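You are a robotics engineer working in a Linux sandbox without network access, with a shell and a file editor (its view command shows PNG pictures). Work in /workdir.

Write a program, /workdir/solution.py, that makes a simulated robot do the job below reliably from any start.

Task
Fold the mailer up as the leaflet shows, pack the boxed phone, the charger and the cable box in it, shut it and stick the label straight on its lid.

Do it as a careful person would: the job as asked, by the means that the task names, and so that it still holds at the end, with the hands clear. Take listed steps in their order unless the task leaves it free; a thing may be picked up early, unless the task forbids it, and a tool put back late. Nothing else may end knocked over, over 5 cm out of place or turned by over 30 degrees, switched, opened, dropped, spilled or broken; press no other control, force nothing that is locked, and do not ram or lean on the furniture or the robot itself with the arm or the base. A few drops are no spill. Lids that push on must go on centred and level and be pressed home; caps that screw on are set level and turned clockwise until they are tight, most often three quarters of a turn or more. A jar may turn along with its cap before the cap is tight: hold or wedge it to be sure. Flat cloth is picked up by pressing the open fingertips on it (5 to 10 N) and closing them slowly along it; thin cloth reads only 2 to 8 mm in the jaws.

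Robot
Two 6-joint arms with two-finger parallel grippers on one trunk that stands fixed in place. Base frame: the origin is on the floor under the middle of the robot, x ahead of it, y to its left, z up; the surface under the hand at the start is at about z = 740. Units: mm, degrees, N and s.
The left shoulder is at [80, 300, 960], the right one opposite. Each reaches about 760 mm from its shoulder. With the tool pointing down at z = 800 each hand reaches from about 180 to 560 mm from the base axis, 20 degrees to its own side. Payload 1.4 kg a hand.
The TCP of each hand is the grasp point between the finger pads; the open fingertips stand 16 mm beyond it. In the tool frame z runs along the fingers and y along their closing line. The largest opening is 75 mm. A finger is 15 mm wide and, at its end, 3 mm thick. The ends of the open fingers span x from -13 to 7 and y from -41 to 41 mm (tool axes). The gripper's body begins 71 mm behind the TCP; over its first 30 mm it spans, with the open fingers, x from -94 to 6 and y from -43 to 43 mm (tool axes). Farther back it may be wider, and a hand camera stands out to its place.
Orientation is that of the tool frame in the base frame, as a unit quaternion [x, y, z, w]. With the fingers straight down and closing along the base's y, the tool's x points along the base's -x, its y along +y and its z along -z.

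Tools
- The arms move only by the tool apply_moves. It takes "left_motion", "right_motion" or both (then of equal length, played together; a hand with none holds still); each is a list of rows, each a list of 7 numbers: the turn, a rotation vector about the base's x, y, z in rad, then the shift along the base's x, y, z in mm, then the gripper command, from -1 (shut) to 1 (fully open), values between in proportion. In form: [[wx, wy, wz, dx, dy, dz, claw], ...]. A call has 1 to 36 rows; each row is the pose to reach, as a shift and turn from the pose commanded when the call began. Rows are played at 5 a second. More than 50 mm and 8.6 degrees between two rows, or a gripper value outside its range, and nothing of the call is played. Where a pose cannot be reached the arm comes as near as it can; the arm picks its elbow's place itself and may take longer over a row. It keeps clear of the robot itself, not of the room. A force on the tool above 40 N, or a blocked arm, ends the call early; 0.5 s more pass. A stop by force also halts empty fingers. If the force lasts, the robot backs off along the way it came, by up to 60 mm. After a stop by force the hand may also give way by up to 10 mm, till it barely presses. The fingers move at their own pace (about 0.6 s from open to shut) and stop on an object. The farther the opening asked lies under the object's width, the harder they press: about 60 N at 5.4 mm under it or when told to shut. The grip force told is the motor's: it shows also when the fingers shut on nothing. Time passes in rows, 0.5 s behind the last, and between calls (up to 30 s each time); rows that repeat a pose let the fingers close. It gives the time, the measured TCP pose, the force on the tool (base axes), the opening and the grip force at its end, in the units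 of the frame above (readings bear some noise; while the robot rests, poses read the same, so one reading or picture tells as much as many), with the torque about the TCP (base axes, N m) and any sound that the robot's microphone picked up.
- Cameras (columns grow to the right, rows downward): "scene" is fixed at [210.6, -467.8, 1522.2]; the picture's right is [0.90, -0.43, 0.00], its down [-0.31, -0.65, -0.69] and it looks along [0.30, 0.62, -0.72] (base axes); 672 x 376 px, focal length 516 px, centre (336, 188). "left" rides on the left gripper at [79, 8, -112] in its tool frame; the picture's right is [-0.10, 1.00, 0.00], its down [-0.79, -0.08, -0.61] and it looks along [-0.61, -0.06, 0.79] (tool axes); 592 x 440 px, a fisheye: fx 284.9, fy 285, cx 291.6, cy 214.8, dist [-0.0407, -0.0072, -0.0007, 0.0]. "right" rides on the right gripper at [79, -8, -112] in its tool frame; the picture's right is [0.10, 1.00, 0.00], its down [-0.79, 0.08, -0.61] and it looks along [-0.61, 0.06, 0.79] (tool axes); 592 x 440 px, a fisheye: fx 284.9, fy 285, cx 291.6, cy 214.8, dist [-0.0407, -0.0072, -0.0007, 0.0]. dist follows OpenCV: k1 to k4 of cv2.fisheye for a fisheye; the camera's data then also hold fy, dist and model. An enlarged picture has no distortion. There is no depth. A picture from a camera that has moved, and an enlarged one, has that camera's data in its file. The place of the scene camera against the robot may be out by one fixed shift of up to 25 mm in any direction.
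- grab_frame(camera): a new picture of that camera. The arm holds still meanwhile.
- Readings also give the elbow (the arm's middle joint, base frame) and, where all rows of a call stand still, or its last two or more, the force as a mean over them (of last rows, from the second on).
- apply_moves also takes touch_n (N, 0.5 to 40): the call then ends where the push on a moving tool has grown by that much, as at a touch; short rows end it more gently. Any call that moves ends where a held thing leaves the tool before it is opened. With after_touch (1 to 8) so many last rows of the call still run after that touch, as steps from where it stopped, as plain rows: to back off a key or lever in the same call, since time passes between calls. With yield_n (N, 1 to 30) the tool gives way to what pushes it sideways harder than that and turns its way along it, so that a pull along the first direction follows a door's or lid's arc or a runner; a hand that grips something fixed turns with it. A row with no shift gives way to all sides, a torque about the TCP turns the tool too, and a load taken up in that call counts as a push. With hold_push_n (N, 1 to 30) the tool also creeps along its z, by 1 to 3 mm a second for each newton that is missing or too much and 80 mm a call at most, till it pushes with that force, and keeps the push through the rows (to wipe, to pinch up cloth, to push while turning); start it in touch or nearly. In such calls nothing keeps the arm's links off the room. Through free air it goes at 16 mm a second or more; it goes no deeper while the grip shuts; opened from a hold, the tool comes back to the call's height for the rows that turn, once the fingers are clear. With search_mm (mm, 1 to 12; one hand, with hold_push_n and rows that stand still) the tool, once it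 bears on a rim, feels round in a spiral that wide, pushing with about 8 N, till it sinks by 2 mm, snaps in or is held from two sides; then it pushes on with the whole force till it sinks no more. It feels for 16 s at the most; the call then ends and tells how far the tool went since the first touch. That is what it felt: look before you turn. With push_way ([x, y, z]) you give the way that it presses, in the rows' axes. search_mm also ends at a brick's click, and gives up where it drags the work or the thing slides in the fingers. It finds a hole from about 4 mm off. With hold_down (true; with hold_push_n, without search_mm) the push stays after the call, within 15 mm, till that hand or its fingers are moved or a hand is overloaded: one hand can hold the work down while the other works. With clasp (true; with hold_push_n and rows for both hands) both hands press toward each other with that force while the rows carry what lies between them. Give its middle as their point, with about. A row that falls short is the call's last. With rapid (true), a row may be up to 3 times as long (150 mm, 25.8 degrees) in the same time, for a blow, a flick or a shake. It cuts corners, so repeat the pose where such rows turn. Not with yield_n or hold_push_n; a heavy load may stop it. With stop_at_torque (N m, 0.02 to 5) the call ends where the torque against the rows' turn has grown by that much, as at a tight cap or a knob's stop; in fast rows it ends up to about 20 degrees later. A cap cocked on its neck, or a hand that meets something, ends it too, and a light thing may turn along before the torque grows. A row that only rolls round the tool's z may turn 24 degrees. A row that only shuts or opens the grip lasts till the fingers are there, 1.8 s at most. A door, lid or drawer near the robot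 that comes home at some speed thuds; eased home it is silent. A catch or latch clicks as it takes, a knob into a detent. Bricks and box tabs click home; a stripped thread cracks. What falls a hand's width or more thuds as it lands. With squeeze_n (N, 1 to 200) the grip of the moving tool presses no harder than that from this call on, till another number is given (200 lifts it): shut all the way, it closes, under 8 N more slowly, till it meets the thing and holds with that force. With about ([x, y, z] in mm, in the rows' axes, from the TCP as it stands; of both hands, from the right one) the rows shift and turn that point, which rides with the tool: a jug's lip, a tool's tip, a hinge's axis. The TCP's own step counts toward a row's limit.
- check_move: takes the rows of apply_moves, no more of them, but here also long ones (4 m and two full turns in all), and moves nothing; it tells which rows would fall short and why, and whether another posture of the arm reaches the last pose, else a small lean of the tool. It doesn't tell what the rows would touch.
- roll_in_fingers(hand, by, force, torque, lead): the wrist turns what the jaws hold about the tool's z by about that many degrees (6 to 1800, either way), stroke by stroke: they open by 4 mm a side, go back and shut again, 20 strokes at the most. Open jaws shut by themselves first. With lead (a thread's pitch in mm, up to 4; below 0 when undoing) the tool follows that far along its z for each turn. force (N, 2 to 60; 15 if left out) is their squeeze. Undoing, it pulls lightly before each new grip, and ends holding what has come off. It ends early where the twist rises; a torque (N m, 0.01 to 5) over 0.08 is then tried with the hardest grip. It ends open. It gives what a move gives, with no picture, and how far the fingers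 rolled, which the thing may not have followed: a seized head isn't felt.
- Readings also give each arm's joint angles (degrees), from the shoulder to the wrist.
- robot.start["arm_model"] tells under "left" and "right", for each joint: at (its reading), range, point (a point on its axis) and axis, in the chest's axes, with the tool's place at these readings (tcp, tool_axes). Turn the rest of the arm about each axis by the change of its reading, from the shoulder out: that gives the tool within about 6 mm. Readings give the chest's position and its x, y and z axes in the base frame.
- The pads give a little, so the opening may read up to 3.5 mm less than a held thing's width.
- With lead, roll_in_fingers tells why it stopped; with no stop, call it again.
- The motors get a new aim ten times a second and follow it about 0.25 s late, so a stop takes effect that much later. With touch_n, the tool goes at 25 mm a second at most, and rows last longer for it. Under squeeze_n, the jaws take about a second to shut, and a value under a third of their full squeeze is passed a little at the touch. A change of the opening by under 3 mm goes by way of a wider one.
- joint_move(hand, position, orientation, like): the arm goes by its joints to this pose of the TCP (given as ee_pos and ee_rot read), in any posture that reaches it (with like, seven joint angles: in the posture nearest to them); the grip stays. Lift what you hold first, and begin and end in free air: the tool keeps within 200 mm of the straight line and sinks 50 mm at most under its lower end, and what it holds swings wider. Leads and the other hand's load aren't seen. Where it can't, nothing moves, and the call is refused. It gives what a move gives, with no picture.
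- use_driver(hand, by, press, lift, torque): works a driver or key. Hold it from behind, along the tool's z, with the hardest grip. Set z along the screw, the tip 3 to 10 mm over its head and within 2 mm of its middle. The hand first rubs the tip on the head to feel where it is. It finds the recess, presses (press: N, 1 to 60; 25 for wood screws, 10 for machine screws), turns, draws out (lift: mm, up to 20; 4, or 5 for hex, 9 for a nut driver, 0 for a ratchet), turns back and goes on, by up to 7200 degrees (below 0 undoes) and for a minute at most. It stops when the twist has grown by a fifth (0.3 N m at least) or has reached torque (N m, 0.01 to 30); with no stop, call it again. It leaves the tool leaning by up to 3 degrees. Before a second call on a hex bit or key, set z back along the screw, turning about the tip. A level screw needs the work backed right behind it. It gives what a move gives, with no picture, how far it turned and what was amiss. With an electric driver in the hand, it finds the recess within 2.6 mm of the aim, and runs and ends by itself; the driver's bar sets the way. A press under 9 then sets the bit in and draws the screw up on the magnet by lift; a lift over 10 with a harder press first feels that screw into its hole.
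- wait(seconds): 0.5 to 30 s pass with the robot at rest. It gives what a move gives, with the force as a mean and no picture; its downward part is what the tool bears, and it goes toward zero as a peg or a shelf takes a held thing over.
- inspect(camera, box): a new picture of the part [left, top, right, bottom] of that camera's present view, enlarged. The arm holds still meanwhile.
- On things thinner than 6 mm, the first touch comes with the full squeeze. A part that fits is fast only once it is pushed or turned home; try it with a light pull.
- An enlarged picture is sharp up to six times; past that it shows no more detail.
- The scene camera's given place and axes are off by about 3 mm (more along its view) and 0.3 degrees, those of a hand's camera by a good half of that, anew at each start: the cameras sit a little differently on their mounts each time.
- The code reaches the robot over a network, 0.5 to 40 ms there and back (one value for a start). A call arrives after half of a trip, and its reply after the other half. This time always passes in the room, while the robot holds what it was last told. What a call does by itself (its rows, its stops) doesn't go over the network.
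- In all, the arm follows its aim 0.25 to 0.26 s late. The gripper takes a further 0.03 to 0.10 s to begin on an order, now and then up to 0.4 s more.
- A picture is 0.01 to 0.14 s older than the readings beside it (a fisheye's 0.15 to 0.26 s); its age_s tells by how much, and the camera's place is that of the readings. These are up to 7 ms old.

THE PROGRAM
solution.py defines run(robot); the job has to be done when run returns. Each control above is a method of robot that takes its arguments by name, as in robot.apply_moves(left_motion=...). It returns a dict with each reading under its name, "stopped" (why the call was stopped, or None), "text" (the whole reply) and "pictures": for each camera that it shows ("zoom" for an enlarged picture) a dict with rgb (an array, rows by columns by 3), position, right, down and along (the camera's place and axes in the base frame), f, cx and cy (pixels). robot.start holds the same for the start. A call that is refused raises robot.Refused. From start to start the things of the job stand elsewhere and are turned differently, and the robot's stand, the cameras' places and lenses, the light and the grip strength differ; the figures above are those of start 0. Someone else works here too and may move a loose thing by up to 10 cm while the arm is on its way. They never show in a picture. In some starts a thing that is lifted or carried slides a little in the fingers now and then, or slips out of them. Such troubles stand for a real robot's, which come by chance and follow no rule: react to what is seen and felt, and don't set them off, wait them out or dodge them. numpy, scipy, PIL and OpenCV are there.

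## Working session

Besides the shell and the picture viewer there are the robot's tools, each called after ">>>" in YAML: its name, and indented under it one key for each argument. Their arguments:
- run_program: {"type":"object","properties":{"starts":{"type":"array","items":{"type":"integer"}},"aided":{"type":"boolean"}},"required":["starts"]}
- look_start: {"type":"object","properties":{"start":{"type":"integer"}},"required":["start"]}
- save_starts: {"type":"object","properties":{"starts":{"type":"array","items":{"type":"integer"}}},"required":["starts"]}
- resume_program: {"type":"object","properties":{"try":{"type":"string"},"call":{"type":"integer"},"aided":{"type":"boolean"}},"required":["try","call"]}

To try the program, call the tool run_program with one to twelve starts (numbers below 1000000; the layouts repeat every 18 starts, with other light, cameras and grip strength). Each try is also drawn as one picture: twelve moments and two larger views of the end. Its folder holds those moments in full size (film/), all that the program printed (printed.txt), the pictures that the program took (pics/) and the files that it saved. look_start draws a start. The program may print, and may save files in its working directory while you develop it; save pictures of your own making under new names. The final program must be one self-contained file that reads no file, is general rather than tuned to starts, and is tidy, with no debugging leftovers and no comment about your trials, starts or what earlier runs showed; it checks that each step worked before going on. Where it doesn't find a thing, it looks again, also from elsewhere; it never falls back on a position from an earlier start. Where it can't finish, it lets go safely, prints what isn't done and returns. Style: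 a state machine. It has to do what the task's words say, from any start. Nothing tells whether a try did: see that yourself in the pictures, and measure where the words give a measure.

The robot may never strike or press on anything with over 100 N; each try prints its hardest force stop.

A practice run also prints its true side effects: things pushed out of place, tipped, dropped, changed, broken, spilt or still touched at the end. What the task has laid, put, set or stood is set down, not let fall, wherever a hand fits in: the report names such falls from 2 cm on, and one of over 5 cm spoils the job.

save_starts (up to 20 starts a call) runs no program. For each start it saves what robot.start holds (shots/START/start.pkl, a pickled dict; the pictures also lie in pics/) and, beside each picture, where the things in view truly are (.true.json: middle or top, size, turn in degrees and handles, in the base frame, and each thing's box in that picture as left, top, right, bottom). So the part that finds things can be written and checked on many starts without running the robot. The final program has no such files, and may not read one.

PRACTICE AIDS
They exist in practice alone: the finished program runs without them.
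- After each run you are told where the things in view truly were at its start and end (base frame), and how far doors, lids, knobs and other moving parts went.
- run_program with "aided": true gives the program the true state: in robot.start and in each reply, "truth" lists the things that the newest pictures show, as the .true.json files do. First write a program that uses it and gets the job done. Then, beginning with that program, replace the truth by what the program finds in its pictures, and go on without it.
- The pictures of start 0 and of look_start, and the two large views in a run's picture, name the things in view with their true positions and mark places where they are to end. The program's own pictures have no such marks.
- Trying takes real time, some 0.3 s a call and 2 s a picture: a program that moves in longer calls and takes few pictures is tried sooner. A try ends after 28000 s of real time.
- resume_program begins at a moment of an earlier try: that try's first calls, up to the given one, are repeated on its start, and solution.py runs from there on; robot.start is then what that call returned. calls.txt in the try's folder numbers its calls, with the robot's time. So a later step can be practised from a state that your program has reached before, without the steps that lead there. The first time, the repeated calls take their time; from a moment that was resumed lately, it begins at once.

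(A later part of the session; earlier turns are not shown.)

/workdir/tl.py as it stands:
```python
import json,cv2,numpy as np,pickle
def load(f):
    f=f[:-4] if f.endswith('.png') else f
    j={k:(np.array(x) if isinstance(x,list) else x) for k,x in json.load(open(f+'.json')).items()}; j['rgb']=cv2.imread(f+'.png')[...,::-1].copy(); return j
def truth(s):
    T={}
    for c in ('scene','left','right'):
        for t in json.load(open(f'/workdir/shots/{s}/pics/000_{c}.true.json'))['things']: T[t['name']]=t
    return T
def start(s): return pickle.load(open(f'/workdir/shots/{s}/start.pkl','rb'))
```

```bash
cd /workdir && cat src/g_fold.py
```

```text
# ---------------------------------------------------------------- handgrips

def leaning(first, a, second, b):
    """Direction from fingertips to wrist, a and b degrees off the upright toward two level directions."""
    return unit(UP + first * np.tan(np.radians(a)) + second * np.tan(np.radians(b)))


def on_toe(p, R, y=0.0):
    """Tool pose that puts the lower corner of a finger's end at p; y is that finger's place on the closing line."""
    return tip_at(p + UP * 1.7 * abs(R[2, 1]) * (y == 0), R, vec(1 - 5.5 * np.clip(R[2, 0] / 0.15, -1, 1), y, 16))


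def shifted(stop, by, grip=None):
    """The stop without its press, moved by a vector, or by so many millimetres back along the fingers."""
    shift = by if np.ndim(by) else -by * stop.T[:3, 2]
    return Stop(pose(stop.T[:3, 3] + shift, stop.T[:3, :3]), stop.grip if grip is None else grip, shape=stop.shape, touch=stop.touch)


def sunk(stop, press):
    """The stop a little under the surface that it lies on, so that the joints' friction is taken up downward."""
    return Stop(pose(stop.T[:3, 3] - 3 * UP, stop.T[:3, :3]), stop.grip, press, torque=stop.torque)


def crease_rest(fold):
    """The angle that a crease springs back to once it has been held at a fold for some seconds."""
    return max(0.63 * (fold - 11), 0)


def crease_fold(rest):
    return rest / 0.63 + 11


def crease_moment(name, rest, angle):
    """What it takes, in N mm, to bend a crease from its rest: it is soft up to its former fold, and yields from there.
    Folded far over, a wall bears on the side panels with its ears."""
    poly, panel = PANELS[name]["poly"], PANELS[name]
    at_crease = poly[np.abs((poly - panel["hinge"][:2]) @ panel["out"][:2]) < 0.5]
    strength = 1.15 if name.startswith(("top", "inner")) else 1.9
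    moment = strength * np.ptp(at_crease @ panel["axis"][:2]) * np.clip((angle - rest) / max(crease_fold(rest) - rest, 17), 0, 1)
    return moment + (name in ("front", "back")) * np.clip(30 * (angle - 132), 0, 500)


def hinge_line(frames, name):
    """A point on a crease, and the direction about which it folds."""
    return apply(frames[name], PANELS[name]["hinge"]), frames[name][:3, :3] @ PANELS[name]["axis"]


class Way:
    """A rated way for one hand. build() gives its stops for the mailer's newest known place."""

    def __init__(self, hand, build, stops, posture, cost):
        self.hand, self.build, self.stops, self.posture, self.cost = hand, build, stops, posture, cost
        self.told = self.held = None

    def part(self, first, last):
        """The same way with only some of its stops to be kept clear."""
        pick = slice(first, last)
        return Way(self.hand, self.build, self.stops[pick], Posture(self.posture.arm, self.posture.q[pick], self.posture.opening[pick, 0]), self.cost)


class Hands:
    """Plans ways for the hands, and lets one of them hold the mailer down while the other works."""

    HOLD_FORCE = 18.0

    def __init__(self, rig):
        self.rig, self.world = rig, rig.world
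        self.holding = self.holding_press = None

    def tip(self, hand):
        return apply(self.world.tool(hand), TIP)

    def best_way(self, build, bounds, hands=HANDS, beside=None, count=60):
        """The best way, of either hand and either roll, that build(flip, *x) -> (cost, stops) gives within bounds.
        beside(way) tells what it costs to take it together with a way of the other hand."""
        found, clouds = [], {}
        for hand, flip in itertools.product(hands, (1, -1)):
            def cost(x, hand=hand, flip=flip):
                own, stops = build(flip, *x)
                rated, posture = self.rig.rate(hand, stops, clouds)
                way = Way(hand, lambda: build(flip, *x)[1], stops, posture, own + rated)
                return way.cost + (beside(way) if beside else 0), way
            found.append(search(cost, bounds, self.rig.rng, count, min([cost for cost, _ in found], default=np.inf)))
        return min(found, key=lambda item: item[0])[1]

    def crowding(self, work, hold):
        """Cost of a way of work taken while the other hand stays at the end of its way."""
        if max(work.cost, hold.cost) >= PROHIBITIVE:
            return 2 * PROHIBITIVE
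        work.told = work.told or self.rig.commanded(work.hand, work.stops)
        hold.held = hold.held or (Posture(self.rig.arms[hold.hand], hold.posture.q[-1], 0), self.rig.commanded(hold.hand, hold.stops[-1:]))
        cost = shortfall(work.posture.from_arm(hold.held[0]), 4, 20) + shortfall(work.told.from_arm(hold.held[1]), 12, 35)
        if hold.stops[-1].touch[0] != "base":
            return cost
        M = inverse(self.world.mailer)
        at, force = apply(M, [apply(stop.T, TIP) for stop in work.stops]), np.array([M[:3, :3] @ stop.press for stop in work.stops])
        foot, down = apply(M, apply(hold.stops[-1].T, TIP)), self.HOLD_FORCE - force[:, 2]
        moment = cross(at - foot, force)
        pressure = foot[:2] + moment[:, [1, 0]] * (1, -1) / down[:, None]
        return cost + shortfall((125, 57) - np.abs(pressure), -8, 15) + shortfall(32 - np.abs(moment[:, 2]) / down, -8, 20)

    def hold_way(self, work):
        """The best way to press shut fingers on the base while the other hand takes a way of work."""
        shapes = list({tuple(stop.shape.items()): stop.shape for stop in work.stops}.values())
        under = ("base",) + tuple(name for name in ("outerL", "outerR") if self.world.angles[name] < 6 and name not in shapes[-1])
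        span = [(108 if name in under else 80) * s for name, s in (("outerL", -1), ("outerR", 1))]

        def build(flip, u, v, a, b, roll):
            M = self.world.mailer
            T = on_toe(apply(M, (u, v, HALF_CARD)), axes(-leaning(M[:3, 0], a, M[:3, 1], b), flip * polar(roll)))
            down = [Stop(T, press=-self.HOLD_FORCE * UP, shape=shape, touch=under) for shape in shapes]
            return (a * a + b * b) / 2500 + 3 * (82 < abs(u) < 97), [shifted(shifted(down[0], 8 * UP), 70)] + down
        return self.best_way(build, [span, (-45, 45), (-48, 48), (-40, 40), (-90, 90)], [OTHER[work.hand]],
                             lambda way: self.crowding(work, way), 120)

    def two_handed(self, build, bounds, hands=HANDS, held=(0, None), holder=None):
        """The best pair of a way of work and a way to hold the mailer during the held ones of its stops, with their cost.
        holder(work) finds the latter; it presses on the base unless another is given."""
        pairs = []
        for work in sorted((self.best_way(build, bounds, [hand]) for hand in hands), key=lambda way: way.cost):
            for _ in range(3):
                if work.cost >= min([PROHIBITIVE] + [pair[0] - 2 for pair in pairs]):
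                    break
                hold = (holder or self.hold_way)(work.part(*held))
                pairs.append((work.cost + hold.cost + self.crowding(work.part(*held), hold), work, hold))
                if pairs[-1][0] > work.cost + 5:
                    work = self.best_way(build, bounds, [work.hand], lambda way: self.crowding(way.part(*held), hold))
                    pairs.append((work.cost + hold.cost + self.crowding(work.part(*held), hold), work, hold))
                if pairs[-1][0] < 12:
                    return min(pairs, key=lambda pair: pair[0])
        return min(pairs, key=lambda pair: pair[0], default=(PROHIBITIVE, None, None))

    def land(self, hand, stop, settle=False):
        """Set the fingertips down gently at a stop, then take up its press."""
        self.rig.go(hand, [shifted(stop, 5.5 * UP)], 45)
        if settle:
            self.rig.settle(hand, 1.2, 3)
        self.rig.go(hand, [shifted(stop, -3 * UP), sunk(stop, stop.press)], 10)

    def hold(self, way):
        above, down = way.build()[:2]
        self.release()
        self.rig.travel(way.hand, [above, down])
        self.rig.go(way.hand, [shifted(down, 16 * UP)], 100)
        self.land(way.hand, down)
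        self.grasped(way.hand)

    def grasped(self, hand):
        """From now on this hand holds the mailer, with the press that it has."""
        self.holding, self.holding_press = hand, self.rig.here(hand).press
        self.rig.busy.add(hand)

    def pinch(self, way):
        """Take hold of the mailer by a wall."""
        above, round_it, shut = way.build()[:3]
        self.rig.go(way.hand, [round_it], 80)
        self.rig.follow({way.hand: [shifted(shut, 0)]}, 5)
        self.rig.go(way.hand, [shut], 20)
        self.grasped(way.hand)
        for name, angle in shut.shape.items():
            self.world.expect(name, angle, 2)

    def slide(self, yaw, x, y):
        """Slide the pinched mailer over the table to a new place."""
        rig, world, hand = self.rig, self.world, self.holding
        held, before = rig.here(hand), world.mailer
        T = pose(vec(x, y, before[2, 3]), yaw_turn(yaw)) @ inverse(before) @ held.T
        rig.make_room(hand, [Stop(T)])
        rig.go(hand, [Stop(held.T), Stop(T), Stop(T, 0, held.press)], 90)
        world.x[30:33] = yaw, x, y
        world.loosen(2, 5)

    def release(self):
        if self.holding:
            down = self.rig.here(self.holding)
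            if self.rig.arms[self.holding].opening > 1:
                self.rig.go(self.holding, [shifted(down, 0), shifted(down, 0, 30), shifted(down, 70, 30)], 90)
            else:
                self.rig.go(self.holding, [shifted(down, 0), shifted(down, 8 * UP), shifted(shifted(down, 8 * UP), 70)], 90)
        self.rig.busy.discard(self.holding)
        self.holding = None

    def braced(self, hand, stops, speed):
        """Take the working hand through its stops; the holding hand pushes back against its sideways press."""
        rows = {hand: self.rig.densify(hand, stops, speed)}
        if self.holding:
            down = self.rig.here(self.holding)
            rows[self.holding] = [Stop(down.T, 0, self.holding_press - (0.75, 0.75, 0) * row.press) for row in rows[hand]]
        self.rig.follow(rows)

    def drive(self, hand, stops, speed=50.0):
        """Take the working hand through its stops. The press grows and falls with the fingertip's lag, and the hand goes
        on only when that is small. Returns the last stop that it reached."""
        share, k = 0.6, 0
        for _ in range(len(stops) + 9):
            stop, way = stops[k], unit(stops[k].press)
            self.braced(hand, [Stop(stop.T, stop.grip, share * stop.press)], speed)
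            lag, planned = (apply(stop.T, TIP) - self.tip(hand)) @ way, max(np.linalg.norm(stop.press), 1.5)
            if k == len(stops) - 1 and lag < 3:
                return stop
            if lag > 25:
                break
            share = np.clip(share + 0.7 * lag * (self.rig.force_for(hand, way) @ way) / planned, 0.3, min(3, 22 / planned))
            k = min(k + (lag < 5), len(stops) - 1)
        return stops[max(k - 1, 0)]

    def steer(self, hand, stops, most, speed=45.0):
        """Take a hand through its stops against forces that are not well known: what it misses each by is turned into
        more press, up to most newtons. Returns how far it stays from the last."""
        extra = np.zeros(3)
        for stop in stops:
            for _ in range(4):
                self.rig.go(hand, [Stop(stop.T, stop.grip, stop.press + extra, torque=stop.torque)], speed)
                miss = apply(stop.T, TIP) - self.tip(hand)
                extra += 0.7 * self.rig.force_for(hand, miss)
                extra *= most / max(np.linalg.norm(extra), most)
                if np.linalg.norm(miss) < 4:
                    break
        return np.linalg.norm(miss)

    def pause(self, seconds):
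        self.rig.take(self.rig.robot.wait(seconds=seconds))


class Folder(Hands):
    """The handgrips that fold the mailer's panels."""

    def prise_way(self, name, places, length, slack, tilt):
        """A way to raise a panel that lies on the table with one open gripper: one fingertip stands behind the crease,
        the other squeezes against a cut edge, length from it, and the hand tilts. places are ranges along the crease."""
        world, panel = self.world, PANELS[name]

        def build(flip, side, f, lean):
            frames, rest = world.frames(), max(world.angles[name], 0)
            F, (low, high) = frames[panel["parent"]], places[min(int(side), len(places) - 1)]
            out, axis = F[:3, :3] @ panel["out"], F[:3, :3] @ panel["axis"]
            reach = length * polar(rest)[0] + HALF_CARD * polar(rest)[1]
            behind = min(10.0, 75 - slack - reach)
            span = behind + reach
            foot = apply(F, panel["hinge"] + np.abs(panel["axis"]) * (low + (high - low) * f) - behind * panel["out"]) + HALF_CARD * UP
            touch = tuple(NAMES[k] for k in panel["carries"]) + (panel["parent"], "base", "outerL", "outerR")

            def stop(angle, width, grip, down, moment):
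                R = turn(axis * (angle - 2.5)) @ axes(-leaning(axis, lean, out, 0), flip * out)
                T = on_toe(foot, R, -flip * (width / 2 + 1))
                torque = cross(foot - apply(T, TIP), -down * UP) + axis * moment
                return Stop(T, grip, -down * UP, {name: rest + angle * span / reach}, touch, torque)
            landing = stop(0, span + slack, span + slack, 18, -250)
            tilted = [stop(a, span, span, 24, 1.2 * crease_moment(name, rest, rest + 1.15 * a)) for a in np.linspace(0, tilt, 5)]
            return (lean / 14) ** 2, [shifted(landing, 22 * UP), landing] + tilted
        return self.best_way(build, [(0, len(places)), (0, 1), (-25, 25)], count=30)

    def prise(self, way, least, squeeze, seconds):
        """The fingers close to the opening least at the most, so that the standing one cannot slide over the crease.
        Where they meet no edge, they land again a little farther in."""
        rig, hand = self.rig, way.hand
        stops = way.build()
        inward = unit((stops[-1].T[:3, 3] - stops[2].T[:3, 3]) * (1, 1, 0))
        for step in (0, 5, 10):
            landing, *tilted = [Stop(shifted(stop, step * inward).T, stop.grip, stop.press, torque=stop.torque) for stop in stops[1:]]
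            tilted = [Stop(stop.T, least, stop.press, torque=stop.torque) for stop in tilted]
            self.land(hand, landing, settle=True)
            rig.follow({hand: [Stop(rig.here(hand).T, least, landing.press, torque=landing.torque)]}, 6, squeeze_n=squeeze)
            if rig.arms[hand].squeeze > 3:
                break
            rig.go(hand, [shifted(landing, 6 * UP, least)], 40)
        rig.go(hand, tilted, 22)
        self.pause(seconds)
        rig.go(hand, tilted[-2:1:-1], 40)
        rig.follow({hand: [shifted(tilted[2], 0, landing.grip)]}, 3, squeeze_n=200)
        rig.go(hand, [shifted(tilted[2], 25, landing.grip)], 70)

    def push_plan(self, name, on, edge, last, overlap, flex=None, first=None, drag=0.0):
        """What folds the crease name to the angle last with shut fingers, which reach behind an edge of the panel on.
        flex gives the angles by which the creases between the two give way meanwhile. With first, the panel will have
        been laid on the fingers at that angle. With drag, they draw it down by so many millimetres beyond a right angle."""
        world, ends = self.world, (vec(*edge[0], 0), vec(*edge[1], 0))
        across = cross(UP, unit(ends[1] - ends[0]))
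        across *= np.sign((PANELS[on]["poly"].mean(0) - edge[0]) @ across[:2])

        def build(flip, f, a, b, roll):
            rest = world.angles[name]
            angles = np.linspace(first or rest, last, int((last - rest) / 14) + 2)
            moments = np.array([crease_moment(name, rest, angle) for angle in angles])
            shapes = [{name: angle, **{k: world.angles[k] + give * moment / moments[-1] for k, give in (flex or {}).items()}}
                      for angle, moment in zip(angles, moments)]
            F = np.array([world.frames(**shape)[on] for shape in shapes])
            at, inward, normal = F[:, :3, :3] @ (ends[0] + (ends[1] - ends[0]) * f) + F[:, :3, 3], F[:, :3, :3] @ across, F[:, :3, 2]
            ahead = unit((inward[0] + normal[0]) * (1, 1, 0))
            R = axes(-leaning(-ahead, a, cross(UP, ahead), b), flip * yaw_turn(roll) @ ahead)
            facing, deep = normal @ R[:, 2], inward @ R[:, 2]
            along = units(R[:, 2] - np.maximum(facing, 0)[:, None] * (normal - inward))
            contact = units(normal * np.where(facing < 0, deep, 1)[:, None] - inward * np.minimum(facing, 0)[:, None])
            riding = np.clip((0.95 - (contact * normal).sum(1)) / 0.3, 0, 1)
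            room = np.clip((at[:, 2] - world.table - 5) / np.maximum(-along[:, 2], 0.01), 1.0, overlap)
            p = at + along * (room + (room[0] - room) * riding)[:, None]
            p, shift = self.bearing(F, on, p, R, -contact)
            way = units(contact + normal * 0.8 + inward * 0.4 * (1 - riding)[:, None])
            centre, axis = hinge_line(world.frames(), name)
            force = way * (moments / np.maximum(cross(p - centre, way) @ axis, 20))[:, None]
            sinking = drag * np.clip((angles - 80) / (last - 80), 0, 1)[:, None] * UP
            p, force = p - sinking, force - sinking / 6
            stops = [Stop(tip_at(tip, R), 0, press, shape, (on,)) for tip, press, shape in zip(p, force, shapes)]
            ready = shifted(stops[0], -10 * unit(contact[0] * (1, 1, 0.3)))
            cost = ((shift / 10) ** 2).mean()
            if first:
                return cost + shortfall(contact[0, 2], 0.7, 0.85), [shifted(stops[0], 50), shifted(stops[0], 0)] + stops
            cost += shortfall((along * inward).sum(1), 0.3, 0.7) + shortfall((contact * normal).sum(1), 0.2, 0.6)
            return cost + shortfall(p[:, 2] - world.table, 2, 4) + 10 * bool(drag) * shortfall(p[-1, 2] - world.table, 8, 13), [shifted(ready, 35), ready] + stops
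        return build, [(0, 1), (-55, 62), (-55, 55), (-90, 90)]

    @staticmethod
    def bearing(F, name, p, R, away):
        """Fingertip places, moved from p along away, at which the gripper just touches a panel; how far they moved."""
        P = (CARD_POINTS[name] @ F[:, :3, :3].transpose(0, 2, 1) + (F[:, :3, 3] - p)[:, None]) @ R + TIP
        step, shift = (away @ R)[:, None], np.full(len(p), 50.0)
        for _ in range(5):
            shift = np.maximum(shift - gripper_distance(P - step * shift[:, None, None], 0).min(1) + HALF_CARD, 3)
        return p + away * shift[:, None], shift

    def push(self, way, name, seconds):
        rig, hand = self.rig, way.hand
        above, ready, *stops = way.build()
        rig.go(hand, [ready, shifted(stops[0], 0)], 60)
        reached = self.drive(hand, stops[1:])
        self.pause(seconds)
        rest = max(crease_rest(reached.shape[name]), self.world.angles[name])
        back = [stop for stop in stops[::-1] if rest - 30 < stop.shape[name] <= reached.shape[name]]
        self.braced(hand, [shifted(stop, 0) for stop in back] + [shifted(back[-1], 45)], 90)
        self.world.expect(name, rest, 8)

    def lever_way(self, work):
        """A way to press the raised front wall flat, which levers the rest of the blank off the table."""
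        def build(flip, u, a, b, roll):
            M = self.world.mailer
            R = axes(-leaning(M[:3, 0], a, M[:3, 1], b), flip * polar(roll))
            down = Stop(on_toe(apply(M, (u, -98, HALF_CARD)), R), press=-5 * UP, shape={"front": 0}, touch=("front",))
            above = Stop(on_toe(apply(self.world.frames()["front"], (u, -100, HALF_CARD)) + 12 * UP, R), touch=("front",))
            return (a * a + b * b) / 2500 + (u / 60) ** 2, [above, down]
        waiting = work.part(0, 2)
        return self.best_way(build, [(-75, 75), (-40, 40), (-20, 20), (-90, 90)], [OTHER[work.hand]],
                             lambda way: self.crowding(waiting, way))

    def on_lid(self, flip, u, lean, **shape):
        """The tool's pose when it reaches over the tuck flap, as deep as its lean allows, and pinches the lid."""
        F = self.world.frames(**shape)["lid"]
        v = 287 - polar(abs(lean)) @ (87, -6, 0)
        return F @ tip_at(vec(u, v, 0), axes((np.tan(np.radians(lean)), -1, 0), flip * UP))

    def crimp_plan(self, last):
        """What folds the half raised back wall to the angle last: the hand draws the lid upright, pinches it from above
        and pushes it down, so that the wall folds under it and the lid is left leaning back, out of the way."""
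        world = self.world

        def build(flip, u, reaching, lean):
            rest, back = world.angles["back"], world.mailer[:3, 1]

            def stop(wall, lid, slant=None, grip=0):
                shape = {"back": wall, "lid": lid}
                T, frames = self.on_lid(flip, u, lean, **shape), world.frames(**shape)
                if slant is None:
                    return Stop(T, grip, shape=shape, touch=("lid", "flap"))
                (crease, axis), foot, way = hinge_line(frames, "lid"), hinge_line(frames, "back")[0], slant * back - UP
                bent = np.clip(18 * lid, -320, 320)
                moment = crease_moment("back", rest, wall) - bent
                force, arm = (0.95 if wall == last else 0.7) * way * moment / (cross(crease - foot, way) @ axis), crease - apply(T, TIP)
                return Stop(T, grip, force, shape, ("lid", "flap"), axis * bent + cross(arm - axis * (arm @ axis), force))

            def fork(behind, below, **shape):
                edge = apply(world.frames(**shape)["flap"], (u, 280, 0))
                return Stop(tip_at(edge - back * behind + R[:, 2] * below, R), 75, shape=shape, touch=("lid", "flap"))
            R = self.on_lid(flip, u, reaching, back=90, lid=0)[:3, :3]
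            upright = max(rest, 85)
            stops = [stop(*step) for step in ((98, 0, -1), (112, -8, -0.3), (128, -20, -0.1), (138, -30, 0), (last, -38, 0.1))]
            left = {"back": crease_rest(last), "lid": -crease_rest(36)}
            taking = [fork(20, -18), fork(20, 35), stop(upright, 90 - upright, grip=24)]
            leaving = [stop(left["back"] + 5, -12), fork(-8, 35, **left), fork(-8, -18, **left)]
            return (u / 50) ** 2 + (reaching / 30) ** 2 + (lean / 12) ** 2, taking + stops + leaving
        return build, [(-55, 55), (-35, 35), (-25, 25)]

    def crimp(self, way, seconds):
        rig, hand = self.rig, way.hand
        above, fork, taken, *stops, upright, loose, clear = way.build()
        rig.go(hand, [fork, taken], 90)
        rig.follow({hand: [shifted(taken, 0, 0)]}, 5)
        self.braced(hand, stops[:2], 45)
        self.release()
        rig.make_room(hand, stops)
        rig.go(hand, stops[2:], 40)
        self.pause(seconds)
        rig.go(hand, [Stop(stop.T, 0, stop.press / 3, torque=stop.torque / 3) for stop in stops[-2:0:-1]] + [upright], 60)
        rig.go(hand, [shifted(upright, 0, 24), loose, clear], 110)
        for name, angle in clear.shape.items():
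            self.world.expect(name, angle, 8)

    # Rolling a side over: the leading fingertip's u and height, the opening, the share of the hand's outward lean,
    # the press outward and down, and the three creases.
    ROLL = [(228, 32, 0, 1, 0, 0, (14, 0, 0)), (195, 30, 0, 1, 0, 0, (26, 0, 0)), (172, 66, 0, 1, -0.6, -0.5, (42, 0, 0)),
            (147, 88, 0, 0.95, -0.6, -0.3, (60, 0, 0)), (122, 98, 0, 0.8, -0.6, 0, (77, 0, 0)), (98, 101, 0, 0.65, -0.8, 0, (90, 0, 0)),
            (80, 98, 10, 0.5, -0.9, 0.8, (90, 25, 0)), (64, 87, 40, 0.35, -0.4, 1.5, (90, 52, 0)), (56, 70, 62, 0.15, 0.3, 2, (90, 80, 0)),
            (55, 54, 60, 0, 0.6, 2.5, (90, 90, 10)), (58, 42, 52, 0, 0.4, 2.5, (90, 90, 30)), (62, 29, 46, 0, 0.4, 2.5, (90, 90, 48)),
            (66, 16, 40, 0, 0.4, 2, (90, 90, 62)), (78, 17, 22, 0, 0, 0, (90, 90, 76)), (88, 21, 10, 0, 0, 0, (90, 90, 90))]

    def roll_plan(self, end):
        """What rolls a side over the ears: one finger pushes it up from below and takes the inner wall round and down,
        while the other comes down outside the outer wall, till the two pinch the double wall."""
        s, names = SIGN[end], ("outer" + end, "top" + end, "inner" + end)
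        touch = names + ("front ear" + end, "back ear" + end)

        def build(flip, v, forward, outward):
            M = self.world.mailer
            out, stops = s * M[:3, 0], []
            for u, height, grip, lean, across, down, angles in self.ROLL:
                R = axes(-leaning(-M[:3, 1], forward * (0.3 + 0.7 * lean), out, outward * lean), flip * out)
                T = tip_at(apply(M, (s * u, v, height)), R, vec(1, -flip * grip / 2, 16))
                stops.append(Stop(T, grip, across * out - down * UP, dict(zip(names, angles)), touch))
            done = shifted(stops[-1], 0, 36)
            cost = ((v + 5) / 25) ** 2 + ((forward - 10) / 20) ** 2 + ((outward - 46) / 6) ** 2
            return cost, [shifted(stops[0], 60)] + stops + [done, shifted(done, 70)]
        return build, [(-30, 10), (-10, 30), (36, 54)]

    def tilted(self, stop, end, angle):
        """A stop of the hand that pinches the mailer, when it has tipped the end up by an angle."""
        M = self.world.mailer
        D = twist([*(-SIGN[end] * angle * M[:3, 1]), 0, 0, 0], apply(M, (-SIGN[end] * 97, 0, -HALF_CARD)))
        return Stop(D @ stop.T, 0, -2 * UP, stop.shape, NAMES)

    def pinch_plan(self, end):
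        """What holds the mailer by its front wall, well away from one end, and can tip that end up."""
        s = SIGN[end]

        def build(flip, u, lean):
            shape = {"front": 87}
            F, tip = self.world.frames()["front"], vec(-s * u, -88, 0)
            L = tip_at(tip, axes((s * np.tan(np.radians(lean)), 1, 0), flip * UP))
            round_it = Stop(F @ L, 30, touch=("front",))
            shut = Stop(self.world.frames(**shape)["front"] @ L, 0, -10 * UP, shape, ("front",))
            return ((lean - 20) / 25) ** 2 + ((u - 40) / 25) ** 2, [shifted(round_it, 60), round_it, shut, self.tilted(shut, end, 14), shut]
        return build, [(20, 70), (0, 45)]

    def roll(self, way, end):
        rig, hand, holder = self.rig, way.hand, self.holding
        above, *stops, loose, clear = way.build()
        held = rig.here(holder)
        rig.go(holder, [self.tilted(held, end, angle) for angle in (0, 14)], 60)
        rig.go(hand, stops[:2], 80)
        rig.go(holder, [self.tilted(held, end, 0), held], 50)
        rig.heard = ""
        for stop in stops[2:-1]:
            self.braced(hand, [stop], 50)
        rig.follow({hand: [shifted(stops[-1], 0, 0)]}, 3)
        rig.go(hand, [Stop(stops[-1].T, 0, -28 * UP)], 20)
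        for grip in rig.arms[hand].opening - vec(1.2, 0.7, 0.4, 0.1):
            home = "click" in rig.heard
            rig.follow({hand: [Stop(stops[-1].T, g, -28 * UP) for g in (0, 0, grip)]}, 3)
            if home:
                break
        rig.go(hand, [shifted(stops[-1], 0, 0)], 20)
        rig.follow({hand: [loose]}, 3, squeeze_n=200)
        rig.go(hand, [clear], 90)
        for name in loose.shape:
            self.world.expect(name, 90, 4)
```

```bash
cd /workdir && cat src/h_pack.py src/i_shut.py src/j_label.py; cat runs/081_start10/solution.py; cat s_walls.py
```

```text
# ---------------------------------------------------------------- packing

# The goods in the order of packing: their size, and where their foot is to stand in the mailer, long side along u.
GOODS = {"phone": ((56, 130, 20), (0, 4, 1.5)), "cable box": ((34, 80, 18), (25, 4, 21.5)), "charger": ((40, 48, 26), (-44, 4, 21.5))}


class Packer(Hands):
    """The handgrips that put the goods into the mailer."""

    def packing_way(self, name):
        size, foot = GOODS[name]

        def build(flip, lean, about):
            G = self.rig.boxes[name][0]
            P = self.world.mailer @ pose(vec(*foot) + UP * size[2] / 2, yaw_turn(90 if about > 0 else -90))
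            R = axes(-leaning(vec(0, 1, 0), lean, UP, 0), (flip, 0, 0))
            L = on_toe(vec(0, -6 * np.tan(np.radians(lean)), 4 - size[2] / 2), R)
            wide, loose = min(size[0] + 30, 75), size[0] + 9
            take, put = Stop(G @ L, wide, touch=(name,)), Stop(P @ L, size[0], touch=("base", *GOODS))
            return (lean / 20) ** 2, [shifted(take, 60 * UP), take, shifted(take, 85 * UP, size[0]), shifted(put, 70 * UP), put,
                                      shifted(put, 0, loose), shifted(put, 70 * UP, loose)]
        return self.best_way(build, [(-50, 50), (-1, 1)], count=40)

    def take(self, way, name):
        rig, hand, arm = self.rig, way.hand, self.rig.arms[way.hand]
        above, take, lifted = way.build()[:3]
        rig.go(hand, [shifted(take, 8 * UP)], 110)
        rig.go(hand, [take], 40)
        rig.follow({hand: [shifted(take, 0, 0)]}, 5, squeeze_n=40)
        G, half = rig.boxes[name]
        arm.load = inverse(take.T) @ G, half
        rig.go(hand, [shifted(lifted, 0, 0)], 110)

    def put(self, way, name):
        rig, hand, arm = self.rig, way.hand, self.rig.arms[way.hand]
        put, loose, clear = way.build()[4:]
        rig.go(hand, [shifted(put, 45 * UP, 0)], 80)
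        rig.settle(hand, 1.5, 2)
        rig.go(hand, [shifted(put, 6 * UP, 0)], 70)
        rig.go(hand, [shifted(put, -2 * UP, 0)], 15)
        rig.boxes[name], arm.load = (put.T @ arm.load[0], arm.load[1]), None
        rig.follow({hand: [shifted(loose, -2 * UP)]}, 3, squeeze_n=200)
        rig.go(hand, [clear], 110)

# ---------------------------------------------------------------- shutting

class Closer(Folder):
    """The handgrips that fold the lid's wings and flap and shut the mailer."""

    def clamp_plan(self, bend=None):
        """What holds the open lid by its flap. With bend, it goes on to fold the flap so far, the lid leaning back."""
        world = self.world

        def build(flip, u, lean):
            def stop(lid, flap, grip=0):
                shape = {"lid": lid, "flap": flap}
                frames = world.frames(**shape)
                T = frames["flap"] @ tip_at(vec(u, 246, 0), axes((np.tan(np.radians(lean)), -1, 0), flip * UP))
                (crease, axis), moment = hinge_line(frames, "flap"), crease_moment("flap", 0, flap)
                force, arm = frames["lid"][:3, :3] @ vec(0, -6, -moment / 100), crease - apply(T, TIP)
                return Stop(T, grip, force, shape, ("lid", "flap"), axis * moment + cross(arm - axis * (arm @ axis), force))
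            shut = stop(-12, 102 - world.angles["back"])
            round_it = Stop(shut.T, 70, touch=shut.touch)
            stops = [shifted(round_it, 55), round_it, shut]
            if bend:
                loose = stop(-15, crease_rest(bend) + 4)
                loose = Stop(loose.T, 30, shape=loose.shape, touch=loose.touch)
                stops += [stop(*step) for step in ((-20, 40), (-25, 62), (-25, 84), (-25, bend))] + [loose, shifted(loose, 60)]
            return (u / 40) ** 2 + (lean / 30) ** 2, stops
        return build, [(-45, 45), (-42, 42)]

    def bend(self, way, seconds):
        rig, hand = self.rig, way.hand
        *stops, loose, clear = way.build()[3:]
        rig.make_room(hand, stops)
        rig.go(hand, stops, 60)
        self.pause(seconds)
        rig.go(hand, [shifted(stops[-2], 0), shifted(loose, 0, 0), loose, clear], 90)
        rig.busy.discard(hand)
        self.holding = None
        for name, angle in loose.shape.items():
            self.world.expect(name, angle, 8)

    def wing_plan(self, end):
        s = SIGN[end]
        return self.push_plan("wing" + end, "wing" + end, ((134.8 * s, 170), (134.8 * s, 198)), 143, 16)

    # Tucking in: the angle of the lid from the table behind, the flap's, and the hand's lean toward the front.
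    TUCK = [(90, 70, 0), (107, 78, 0), (122, 90, 0), (133, 106, 5), (143, 119, 19), (152, 121, 28), (160, 116, 30)]

    def tuck_plan(self):
        """What shuts the lid: one fingertip draws it down by the flap till the other comes to lie on it; the two bend
        the flap between them and guide it in behind the front wall, and the second presses the lid home."""
        world = self.world

        def build(flip, u, high, low):
            M, wall, stops = world.mailer, world.angles["back"], []

            def orientation(lid, lean):
                aside = np.interp(lid, (95, 135), (high, low))
                return turn(M[:3, 0] * lean) @ axes(-leaning(M[:3, 0], aside, UP, 0), flip * M[:3, 1])

            def stop(lid, flap, lean):
                shape = {"back": max(wall, 88), "lid": lid - max(wall, 88), "flap": flap} if stops else {}
                frames, R = world.frames(**shape), orientation(lid, lean)
                p, normal = apply(frames["flap"], (u, 259, -HALF_CARD)), frames["lid"][:3, 2]
                grip = (apply(frames["lid"], (u, 200, -HALF_CARD)) - p) @ normal / (flip * R[:, 1] @ normal) if lid > 120 else 44
                press = np.interp(lid, (60, 120), (1, 3)) * -UP + np.interp(lid, (115, 145), (0, 3.5)) * M[:3, 1]
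                return Stop(on_toe(p, R, -flip * grip / 2), grip, press, shape, ("lid", "flap", "front"))

            def on_lid(lid, flap, v, force):
                shape = {"back": 90, "lid": lid - 90, "flap": flap}
                T = on_toe(apply(world.frames(**shape)["lid"], (u, v, -HALF_CARD)), orientation(lid, 0), flip * 30)
                return Stop(T, 60, -force * UP, shape, ("lid", "flap", "front"))
            for step in [(wall + world.angles["lid"], world.angles["flap"], 0)] + self.TUCK:
                stops.append(stop(*step))
            stops += [on_lid(165, 100, 198, 3), on_lid(172, 95, 202, 4), on_lid(181, 90, 205, 8)]
            return (u / 30) ** 2 + (high / 40) ** 2 + (low / 15) ** 2, [shifted(stops[0], 45), shifted(stops[0], 10)] + stops + [shifted(stops[-1], 70)]
        return build, [(-30, 30), (-45, 45), (-35, 35)]

    def backstop_way(self, work):
        """A way to stand shut fingers on the table behind the mailer, in line with the push of a way of work."""
        M = self.world.mailer
        line, shape = apply(inverse(M), apply(work.stops[-5].T, TIP))[0], work.stops[0].shape

        def build(flip, u, aside, behind, roll):
            M = self.world.mailer
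            R = axes(-leaning(M[:3, 0], aside, M[:3, 1], behind), flip * polar(roll))
            down = Stop(on_toe(apply(M, (line + u, 61, -HALF_CARD)), R), 0, -self.HOLD_FORCE * UP, shape, ("back", "base"))
            low = apply(inverse(M) @ down.T, GRIPPER_AT[:16])
            cost = shortfall((low[TIPS:, 1] - 0.06 * low[TIPS:, 2]).min() - low[:TIPS, 1].min(), -2, 2)
            down.T[:3, 3] += M[:3, 1] * (55 - low[:TIPS, 1].min())
            behind_it = shifted(down, 17 * M[:3, 1] + 8 * UP)
            return cost + (u / 12) ** 2, [shifted(behind_it, 70), behind_it, down]
        return self.best_way(build, [(-20, 20), (-58, 58), (0, 35), (-90, 90)], [OTHER[work.hand]],
                             lambda way: self.crowding(work, way), 120)

    def back_up(self, way):
        above, behind, down = way.build()
        self.rig.travel(way.hand, [above, behind, down])
        self.rig.go(way.hand, [behind], 90)
        self.land(way.hand, down)
        self.grasped(way.hand)

    def draw_lid(self, way):
        """Draw the lid forward and keep it there, which leaves room behind the mailer."""
        above, ready, *stops = way.build()[:5]
        self.rig.go(way.hand, [ready, shifted(stops[0], 0)] + stops[1:], 60)
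        for name, angle in stops[-1].shape.items():
            self.world.expect(name, angle, 8)
        self.rig.busy.add(way.hand)

    def tuck(self, way):
        rig, hand = self.rig, way.hand
        *stops, clear = way.build()[5:]
        self.steer(hand, stops[:-3], 8)
        rig.go(hand, stops[-3:], 40)
        self.pause(6)
        rig.go(hand, [shifted(stops[-1], 0), shifted(stops[-1], 15 * UP)], 20)
        rig.go(hand, [clear], 90)
        rig.busy.discard(hand)
        for name, angle in clear.shape.items():
            self.world.expect(name, angle, 4)

# ---------------------------------------------------------------- the label

LABEL = vec(30, 42, 0)                              # half size
LABEL_PLACE = 20.0                                  # its middle on the lid, along u


class Labeller(Hands):
    """The handgrips that take the label from its feeder and stick it on."""

    DEPTH = 13.0

    def on_label(self, L, flip, slant, bend, shift=(0, 0, 0), grip=0, touch=()):
        """The stop that pinches the near end of a label at L, bent up by an angle, with the fingers slanted across it."""
        B = L[:3, :3] @ turn((-bend, 0, 0))
        tip = vec(-8 * np.sin(np.radians(slant)), self.DEPTH - LABEL[1], 0) + shift
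        return Stop(tip_at(apply(L, tip), B @ axes(polar(90 - slant), flip * UP)), grip, touch=touch)

    def place(self, end):
        """Where the label is to lie, its near end toward the front (end 1) or the back."""
        lid = apply(inverse(self.world.mailer), apply(self.world.frames()["lid"], (0, 172, -HALF_CARD)))
        return self.world.mailer @ pose(vec(LABEL_PLACE, 1, lid[2]), yaw_turn(90 - 90 * end))

    def laying_way(self, hand, flip, slant):
        def build(end, bend):
            P, sine = self.place(end), np.sin(np.radians(bend))
            first = vec(0, 71 * (1 - np.cos(np.radians(bend + 5))), 71 * sine + 6)
            steps = [first + 25 * UP, first, first * (0, 0.35, 0.55), vec(0, 0.5, 4 + 6 * sine)]
            stops = [self.on_label(P, flip, slant, bend, shift, touch=("lid", "flap")) for shift in steps]
            return ((bend - 15) / 14) ** 2, stops + [shifted(stops[-1], 50, 20)]
        return self.best_way(build, [(8, 55)], [hand], count=8)

    def taking_way(self, hands=HANDS):
        """A way to peel the label off its feeder, with a grip that also serves to lay it on the lid."""
        laying = {}

        def build(flip, slant, bend):
            L, slant = self.rig.boxes["label"][0], 15 * round(slant / 15)
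            steps = [(bend, (0, 0, 0)), (max(bend, 35), (0, 8, 20)), (max(bend, 45), (0, 24, 55)), (max(bend, 40), (0, 20, 85))]
            shut, *peeled = [self.on_label(L, flip, slant, *step, touch=("label", "feeder")) for step in steps]
            shut.key = flip, slant
            return (slant / 60) ** 2 + ((bend - 20) / 25) ** 2, [shifted(shut, 45, 32), shifted(shut, 0, 32), shut] + peeled

        def beside(way):
            key = way.hand, *way.stops[2].key
            if way.cost < PROHIBITIVE and key not in laying:
                laying[key] = self.laying_way(*key)
            return laying[key].cost if key in laying else PROHIBITIVE
        way = self.best_way(build, [(-80, 80), (0, 55)], hands, beside, 30)
        return way, laying.get((way.hand, *way.stops[2].key))

    def take(self, way):
        rig, hand, arm = self.rig, way.hand, self.rig.arms[way.hand]
        ready, round_it, shut, *peeled = way.build()
        rig.go(hand, [round_it], 50)
        rig.settle(hand, 1.5, 2)
        rig.follow({hand: [shut]}, 5, squeeze_n=200)
        rig.go(hand, peeled, 25)
        del rig.boxes["label"]

    def pressing_way(self, places, hands, beside=None, grip=0):
        """A way to press fingertips on the label at places in its own frame."""
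        def build(flip, a, b, roll):
            P = self.place(1)
            R = axes(-leaning(P[:3, 0], a, P[:3, 1], b), flip * P[:3, :3] @ polar(roll))
            stops = []
            for place in places:
                down = Stop(on_toe(apply(P, (*place, 0)), R), grip, -6 * UP, touch=("lid", "flap", "wingL", "wingR"))
                stops += [shifted(down, 12 * UP), down, shifted(down, 12 * UP)]
            return (a * a + b * b) / 1600, [shifted(stops[0], 50)] + stops
        return self.best_way(build, [(-45, 45), (-20, 20), (-90, 90)], hands, beside, 40)
import sys; sys.path.insert(0,'/workdir')
from dbg import *
def lab(job,tag,cam=None):
    rig=job.rig; r=rig.robot; w=job.world
    if getattr(job,'dry',0): return
    if cam: rig.view(cam)
    else: rig.close_up(vec(*r.truth['label']['centre']),70)
    t=r.fresh.get('label'); print(tag,r.n,t and {k:t[k] for k in ('centre','yaw','tilt','foot_top_z','size')},t and apply(inverse(w.mailer),t['centre']),r.mailer(),r.angles().get('lid'))
def run(robot):
    job,resumed=restore(robot); rig=job.rig; w=rig.world; f=job.labeller; robot=rig.robot
    w.x[30:33]=-87,392,-12
    for h,a in rig.arms.items(): a.command=a.q+SAG; a.checks=0; rig.goal[h]=None
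    keep=dict(rig.boxes); truth_boxes(rig); rig.boxes={k:v for k,v in rig.boxes.items() if k in('crossbar','feeder','label')}; rig.boxes['leaflet']=keep['leaflet']
    for k in range(2):
        for h in HANDS: rig.fly(h,Stop(pose((330+30*k,(220-30*k)*SIDE[h],930-30*k),DOWN),0))
    way,lay=f.taking_way(); h=way.hand; o=OTHER[h]; print(desc(w,way),'\n',desc(w,lay))
    rig.travel(h,way.stops); lab(job,'ready',h); f.take(way); lab(job,'taken')
    press=f.pressing_way([(0,25)],[o],lambda way:f.crowding(way,lay.part(0,4))); print(desc(w,press),f.crowding(press,lay.part(0,4)))
    rig.fly(h,lay.stops[0]); rig.busy.add(h); rig.fly(o,shifted(press.stops[0],40)); refit(job,o,(1,3)); lab(job,'over',o); checkpoint(job,'over')
    for s in lay.build()[1:4]: rig.go(h,[s],20); lab(job,'lower',o)
    st=press.build(); rig.go(o,[st[1]],80); f.land(o,st[2]); lab(job,'pressed')
    s=lay.build(); rig.follow({h:[shifted(s[3],0,8)]},4); lab(job,'opened'); rig.go(h,[shifted(s[3],25,10)],10); lab(job,'drawn'); rig.go(h,[s[4]],40); lab(job,'away',h)
    rig.go(o,[st[3],st[0]],40); lab(job,'done',o); checkpoint(job,'laid')
import sys; sys.path.insert(0,'/workdir')
from dbg import *
def run(robot):
    job,resumed=restore(robot); rig=job.rig; w=rig.world; f=job.folder; robot=rig.robot
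    c,way,hold=f.two_handed(*f.crimp_plan(146),held=5); print(c,desc(w,way),'\n',desc(w,hold))
    f.hold(hold); rig.travel(way.hand,way.stops); refit(job,way.hand); f.crimp(way,8); f.release()
    report(job,'crimp',sync=True); refit(job,way.hand)
    checkpoint(job,'back')
    do_push(job,'front',[('front',((50,-116.3),(35,-116.3)),147,15)],8,hands=['left'])
    report(job,'front',sync=True); checkpoint(job,'walls')
    if min(w.angles['front'],w.angles['back'])<75: return
    for s,e,h in ((1,'R','right'),(-1,'L','left')):
      for wall,t in (('back',1),('front',-1)):
        n=wall+' ear'+e
        do_push(job,n,[(n,((146.3*s,72),(146.3*s,90)),148,16,None,None,8) if t>0 else (n,((128*s,-108),(138*s,-108)),148,22,None,None,8)],6,hands=[h])
        report(job,n,sync=True)
    checkpoint(job,'ears')
    do_roll(job,'L'); report(job,'roll',('scene','left'),sync=True); print(rig.heard)
    checkpoint(job,'left')
```

```bash
cd /workdir && python -c "
import tl,cv2,numpy as np
ims=[]
for n in (0,1,9,14,12,7):
    s=tl.start(n); ims.append(s['pictures']['scene']['rgb'][...,::-1])
im=np.vstack([np.hstack(ims[i:i+2]) for i in (0,2,4)]); cv2.imwrite('tmp.png',im)
T=tl.truth(0); print(list(T))
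for k in T:
    if not k.startswith('mailer '): print(k,{a:b for a,b in T[k].items() if a!='name'})
"
```

```text
['mailer', 'boxed phone', 'mailer inside', 'charger', 'cable box', 'label', 'mailer right front ear', 'mailer front wall', 'mailer left inner wall', 'mailer right outer wall', 'mailer left wall top', 'mailer right wall top', 'mailer left back ear', 'mailer left outer wall', 'mailer right inner wall', 'mailer right back ear']
mailer {'centre': [318.0, 59.0, 741.0], 'size': [192.0, 115.0, 3.0], 'yaw': -88.0, 'tilt': 0, 'foot_top_z': [740.0, 743.0], 'box': [257, 83, 425, 179]}
boxed phone {'centre': [319.0, 342.0, 750.0], 'size': [56.0, 130.0, 20.0], 'yaw': -90.0, 'tilt': 0, 'foot_top_z': [740.0, 760.0], 'box': [466, 117, 534, 204]}
charger {'centre': [631.0, 272.0, 753.0], 'size': [40.0, 48.0, 26.0], 'yaw': 29.0, 'tilt': 0, 'foot_top_z': [740.0, 766.0]}
cable box {'centre': [474.0, 275.0, 749.0], 'size': [34.0, 80.0, 18.0], 'yaw': -125.0, 'tilt': 0, 'foot_top_z': [740.0, 758.0], 'box': [414, 215, 460, 256]}
label {'centre': [472.0, -153.0, 815.0], 'size': [60.0, 84.0, 0.0], 'yaw': -117.0, 'tilt': 0, 'foot_top_z': [814.0, 816.0], 'box': [153, 225, 163, 237]}
```

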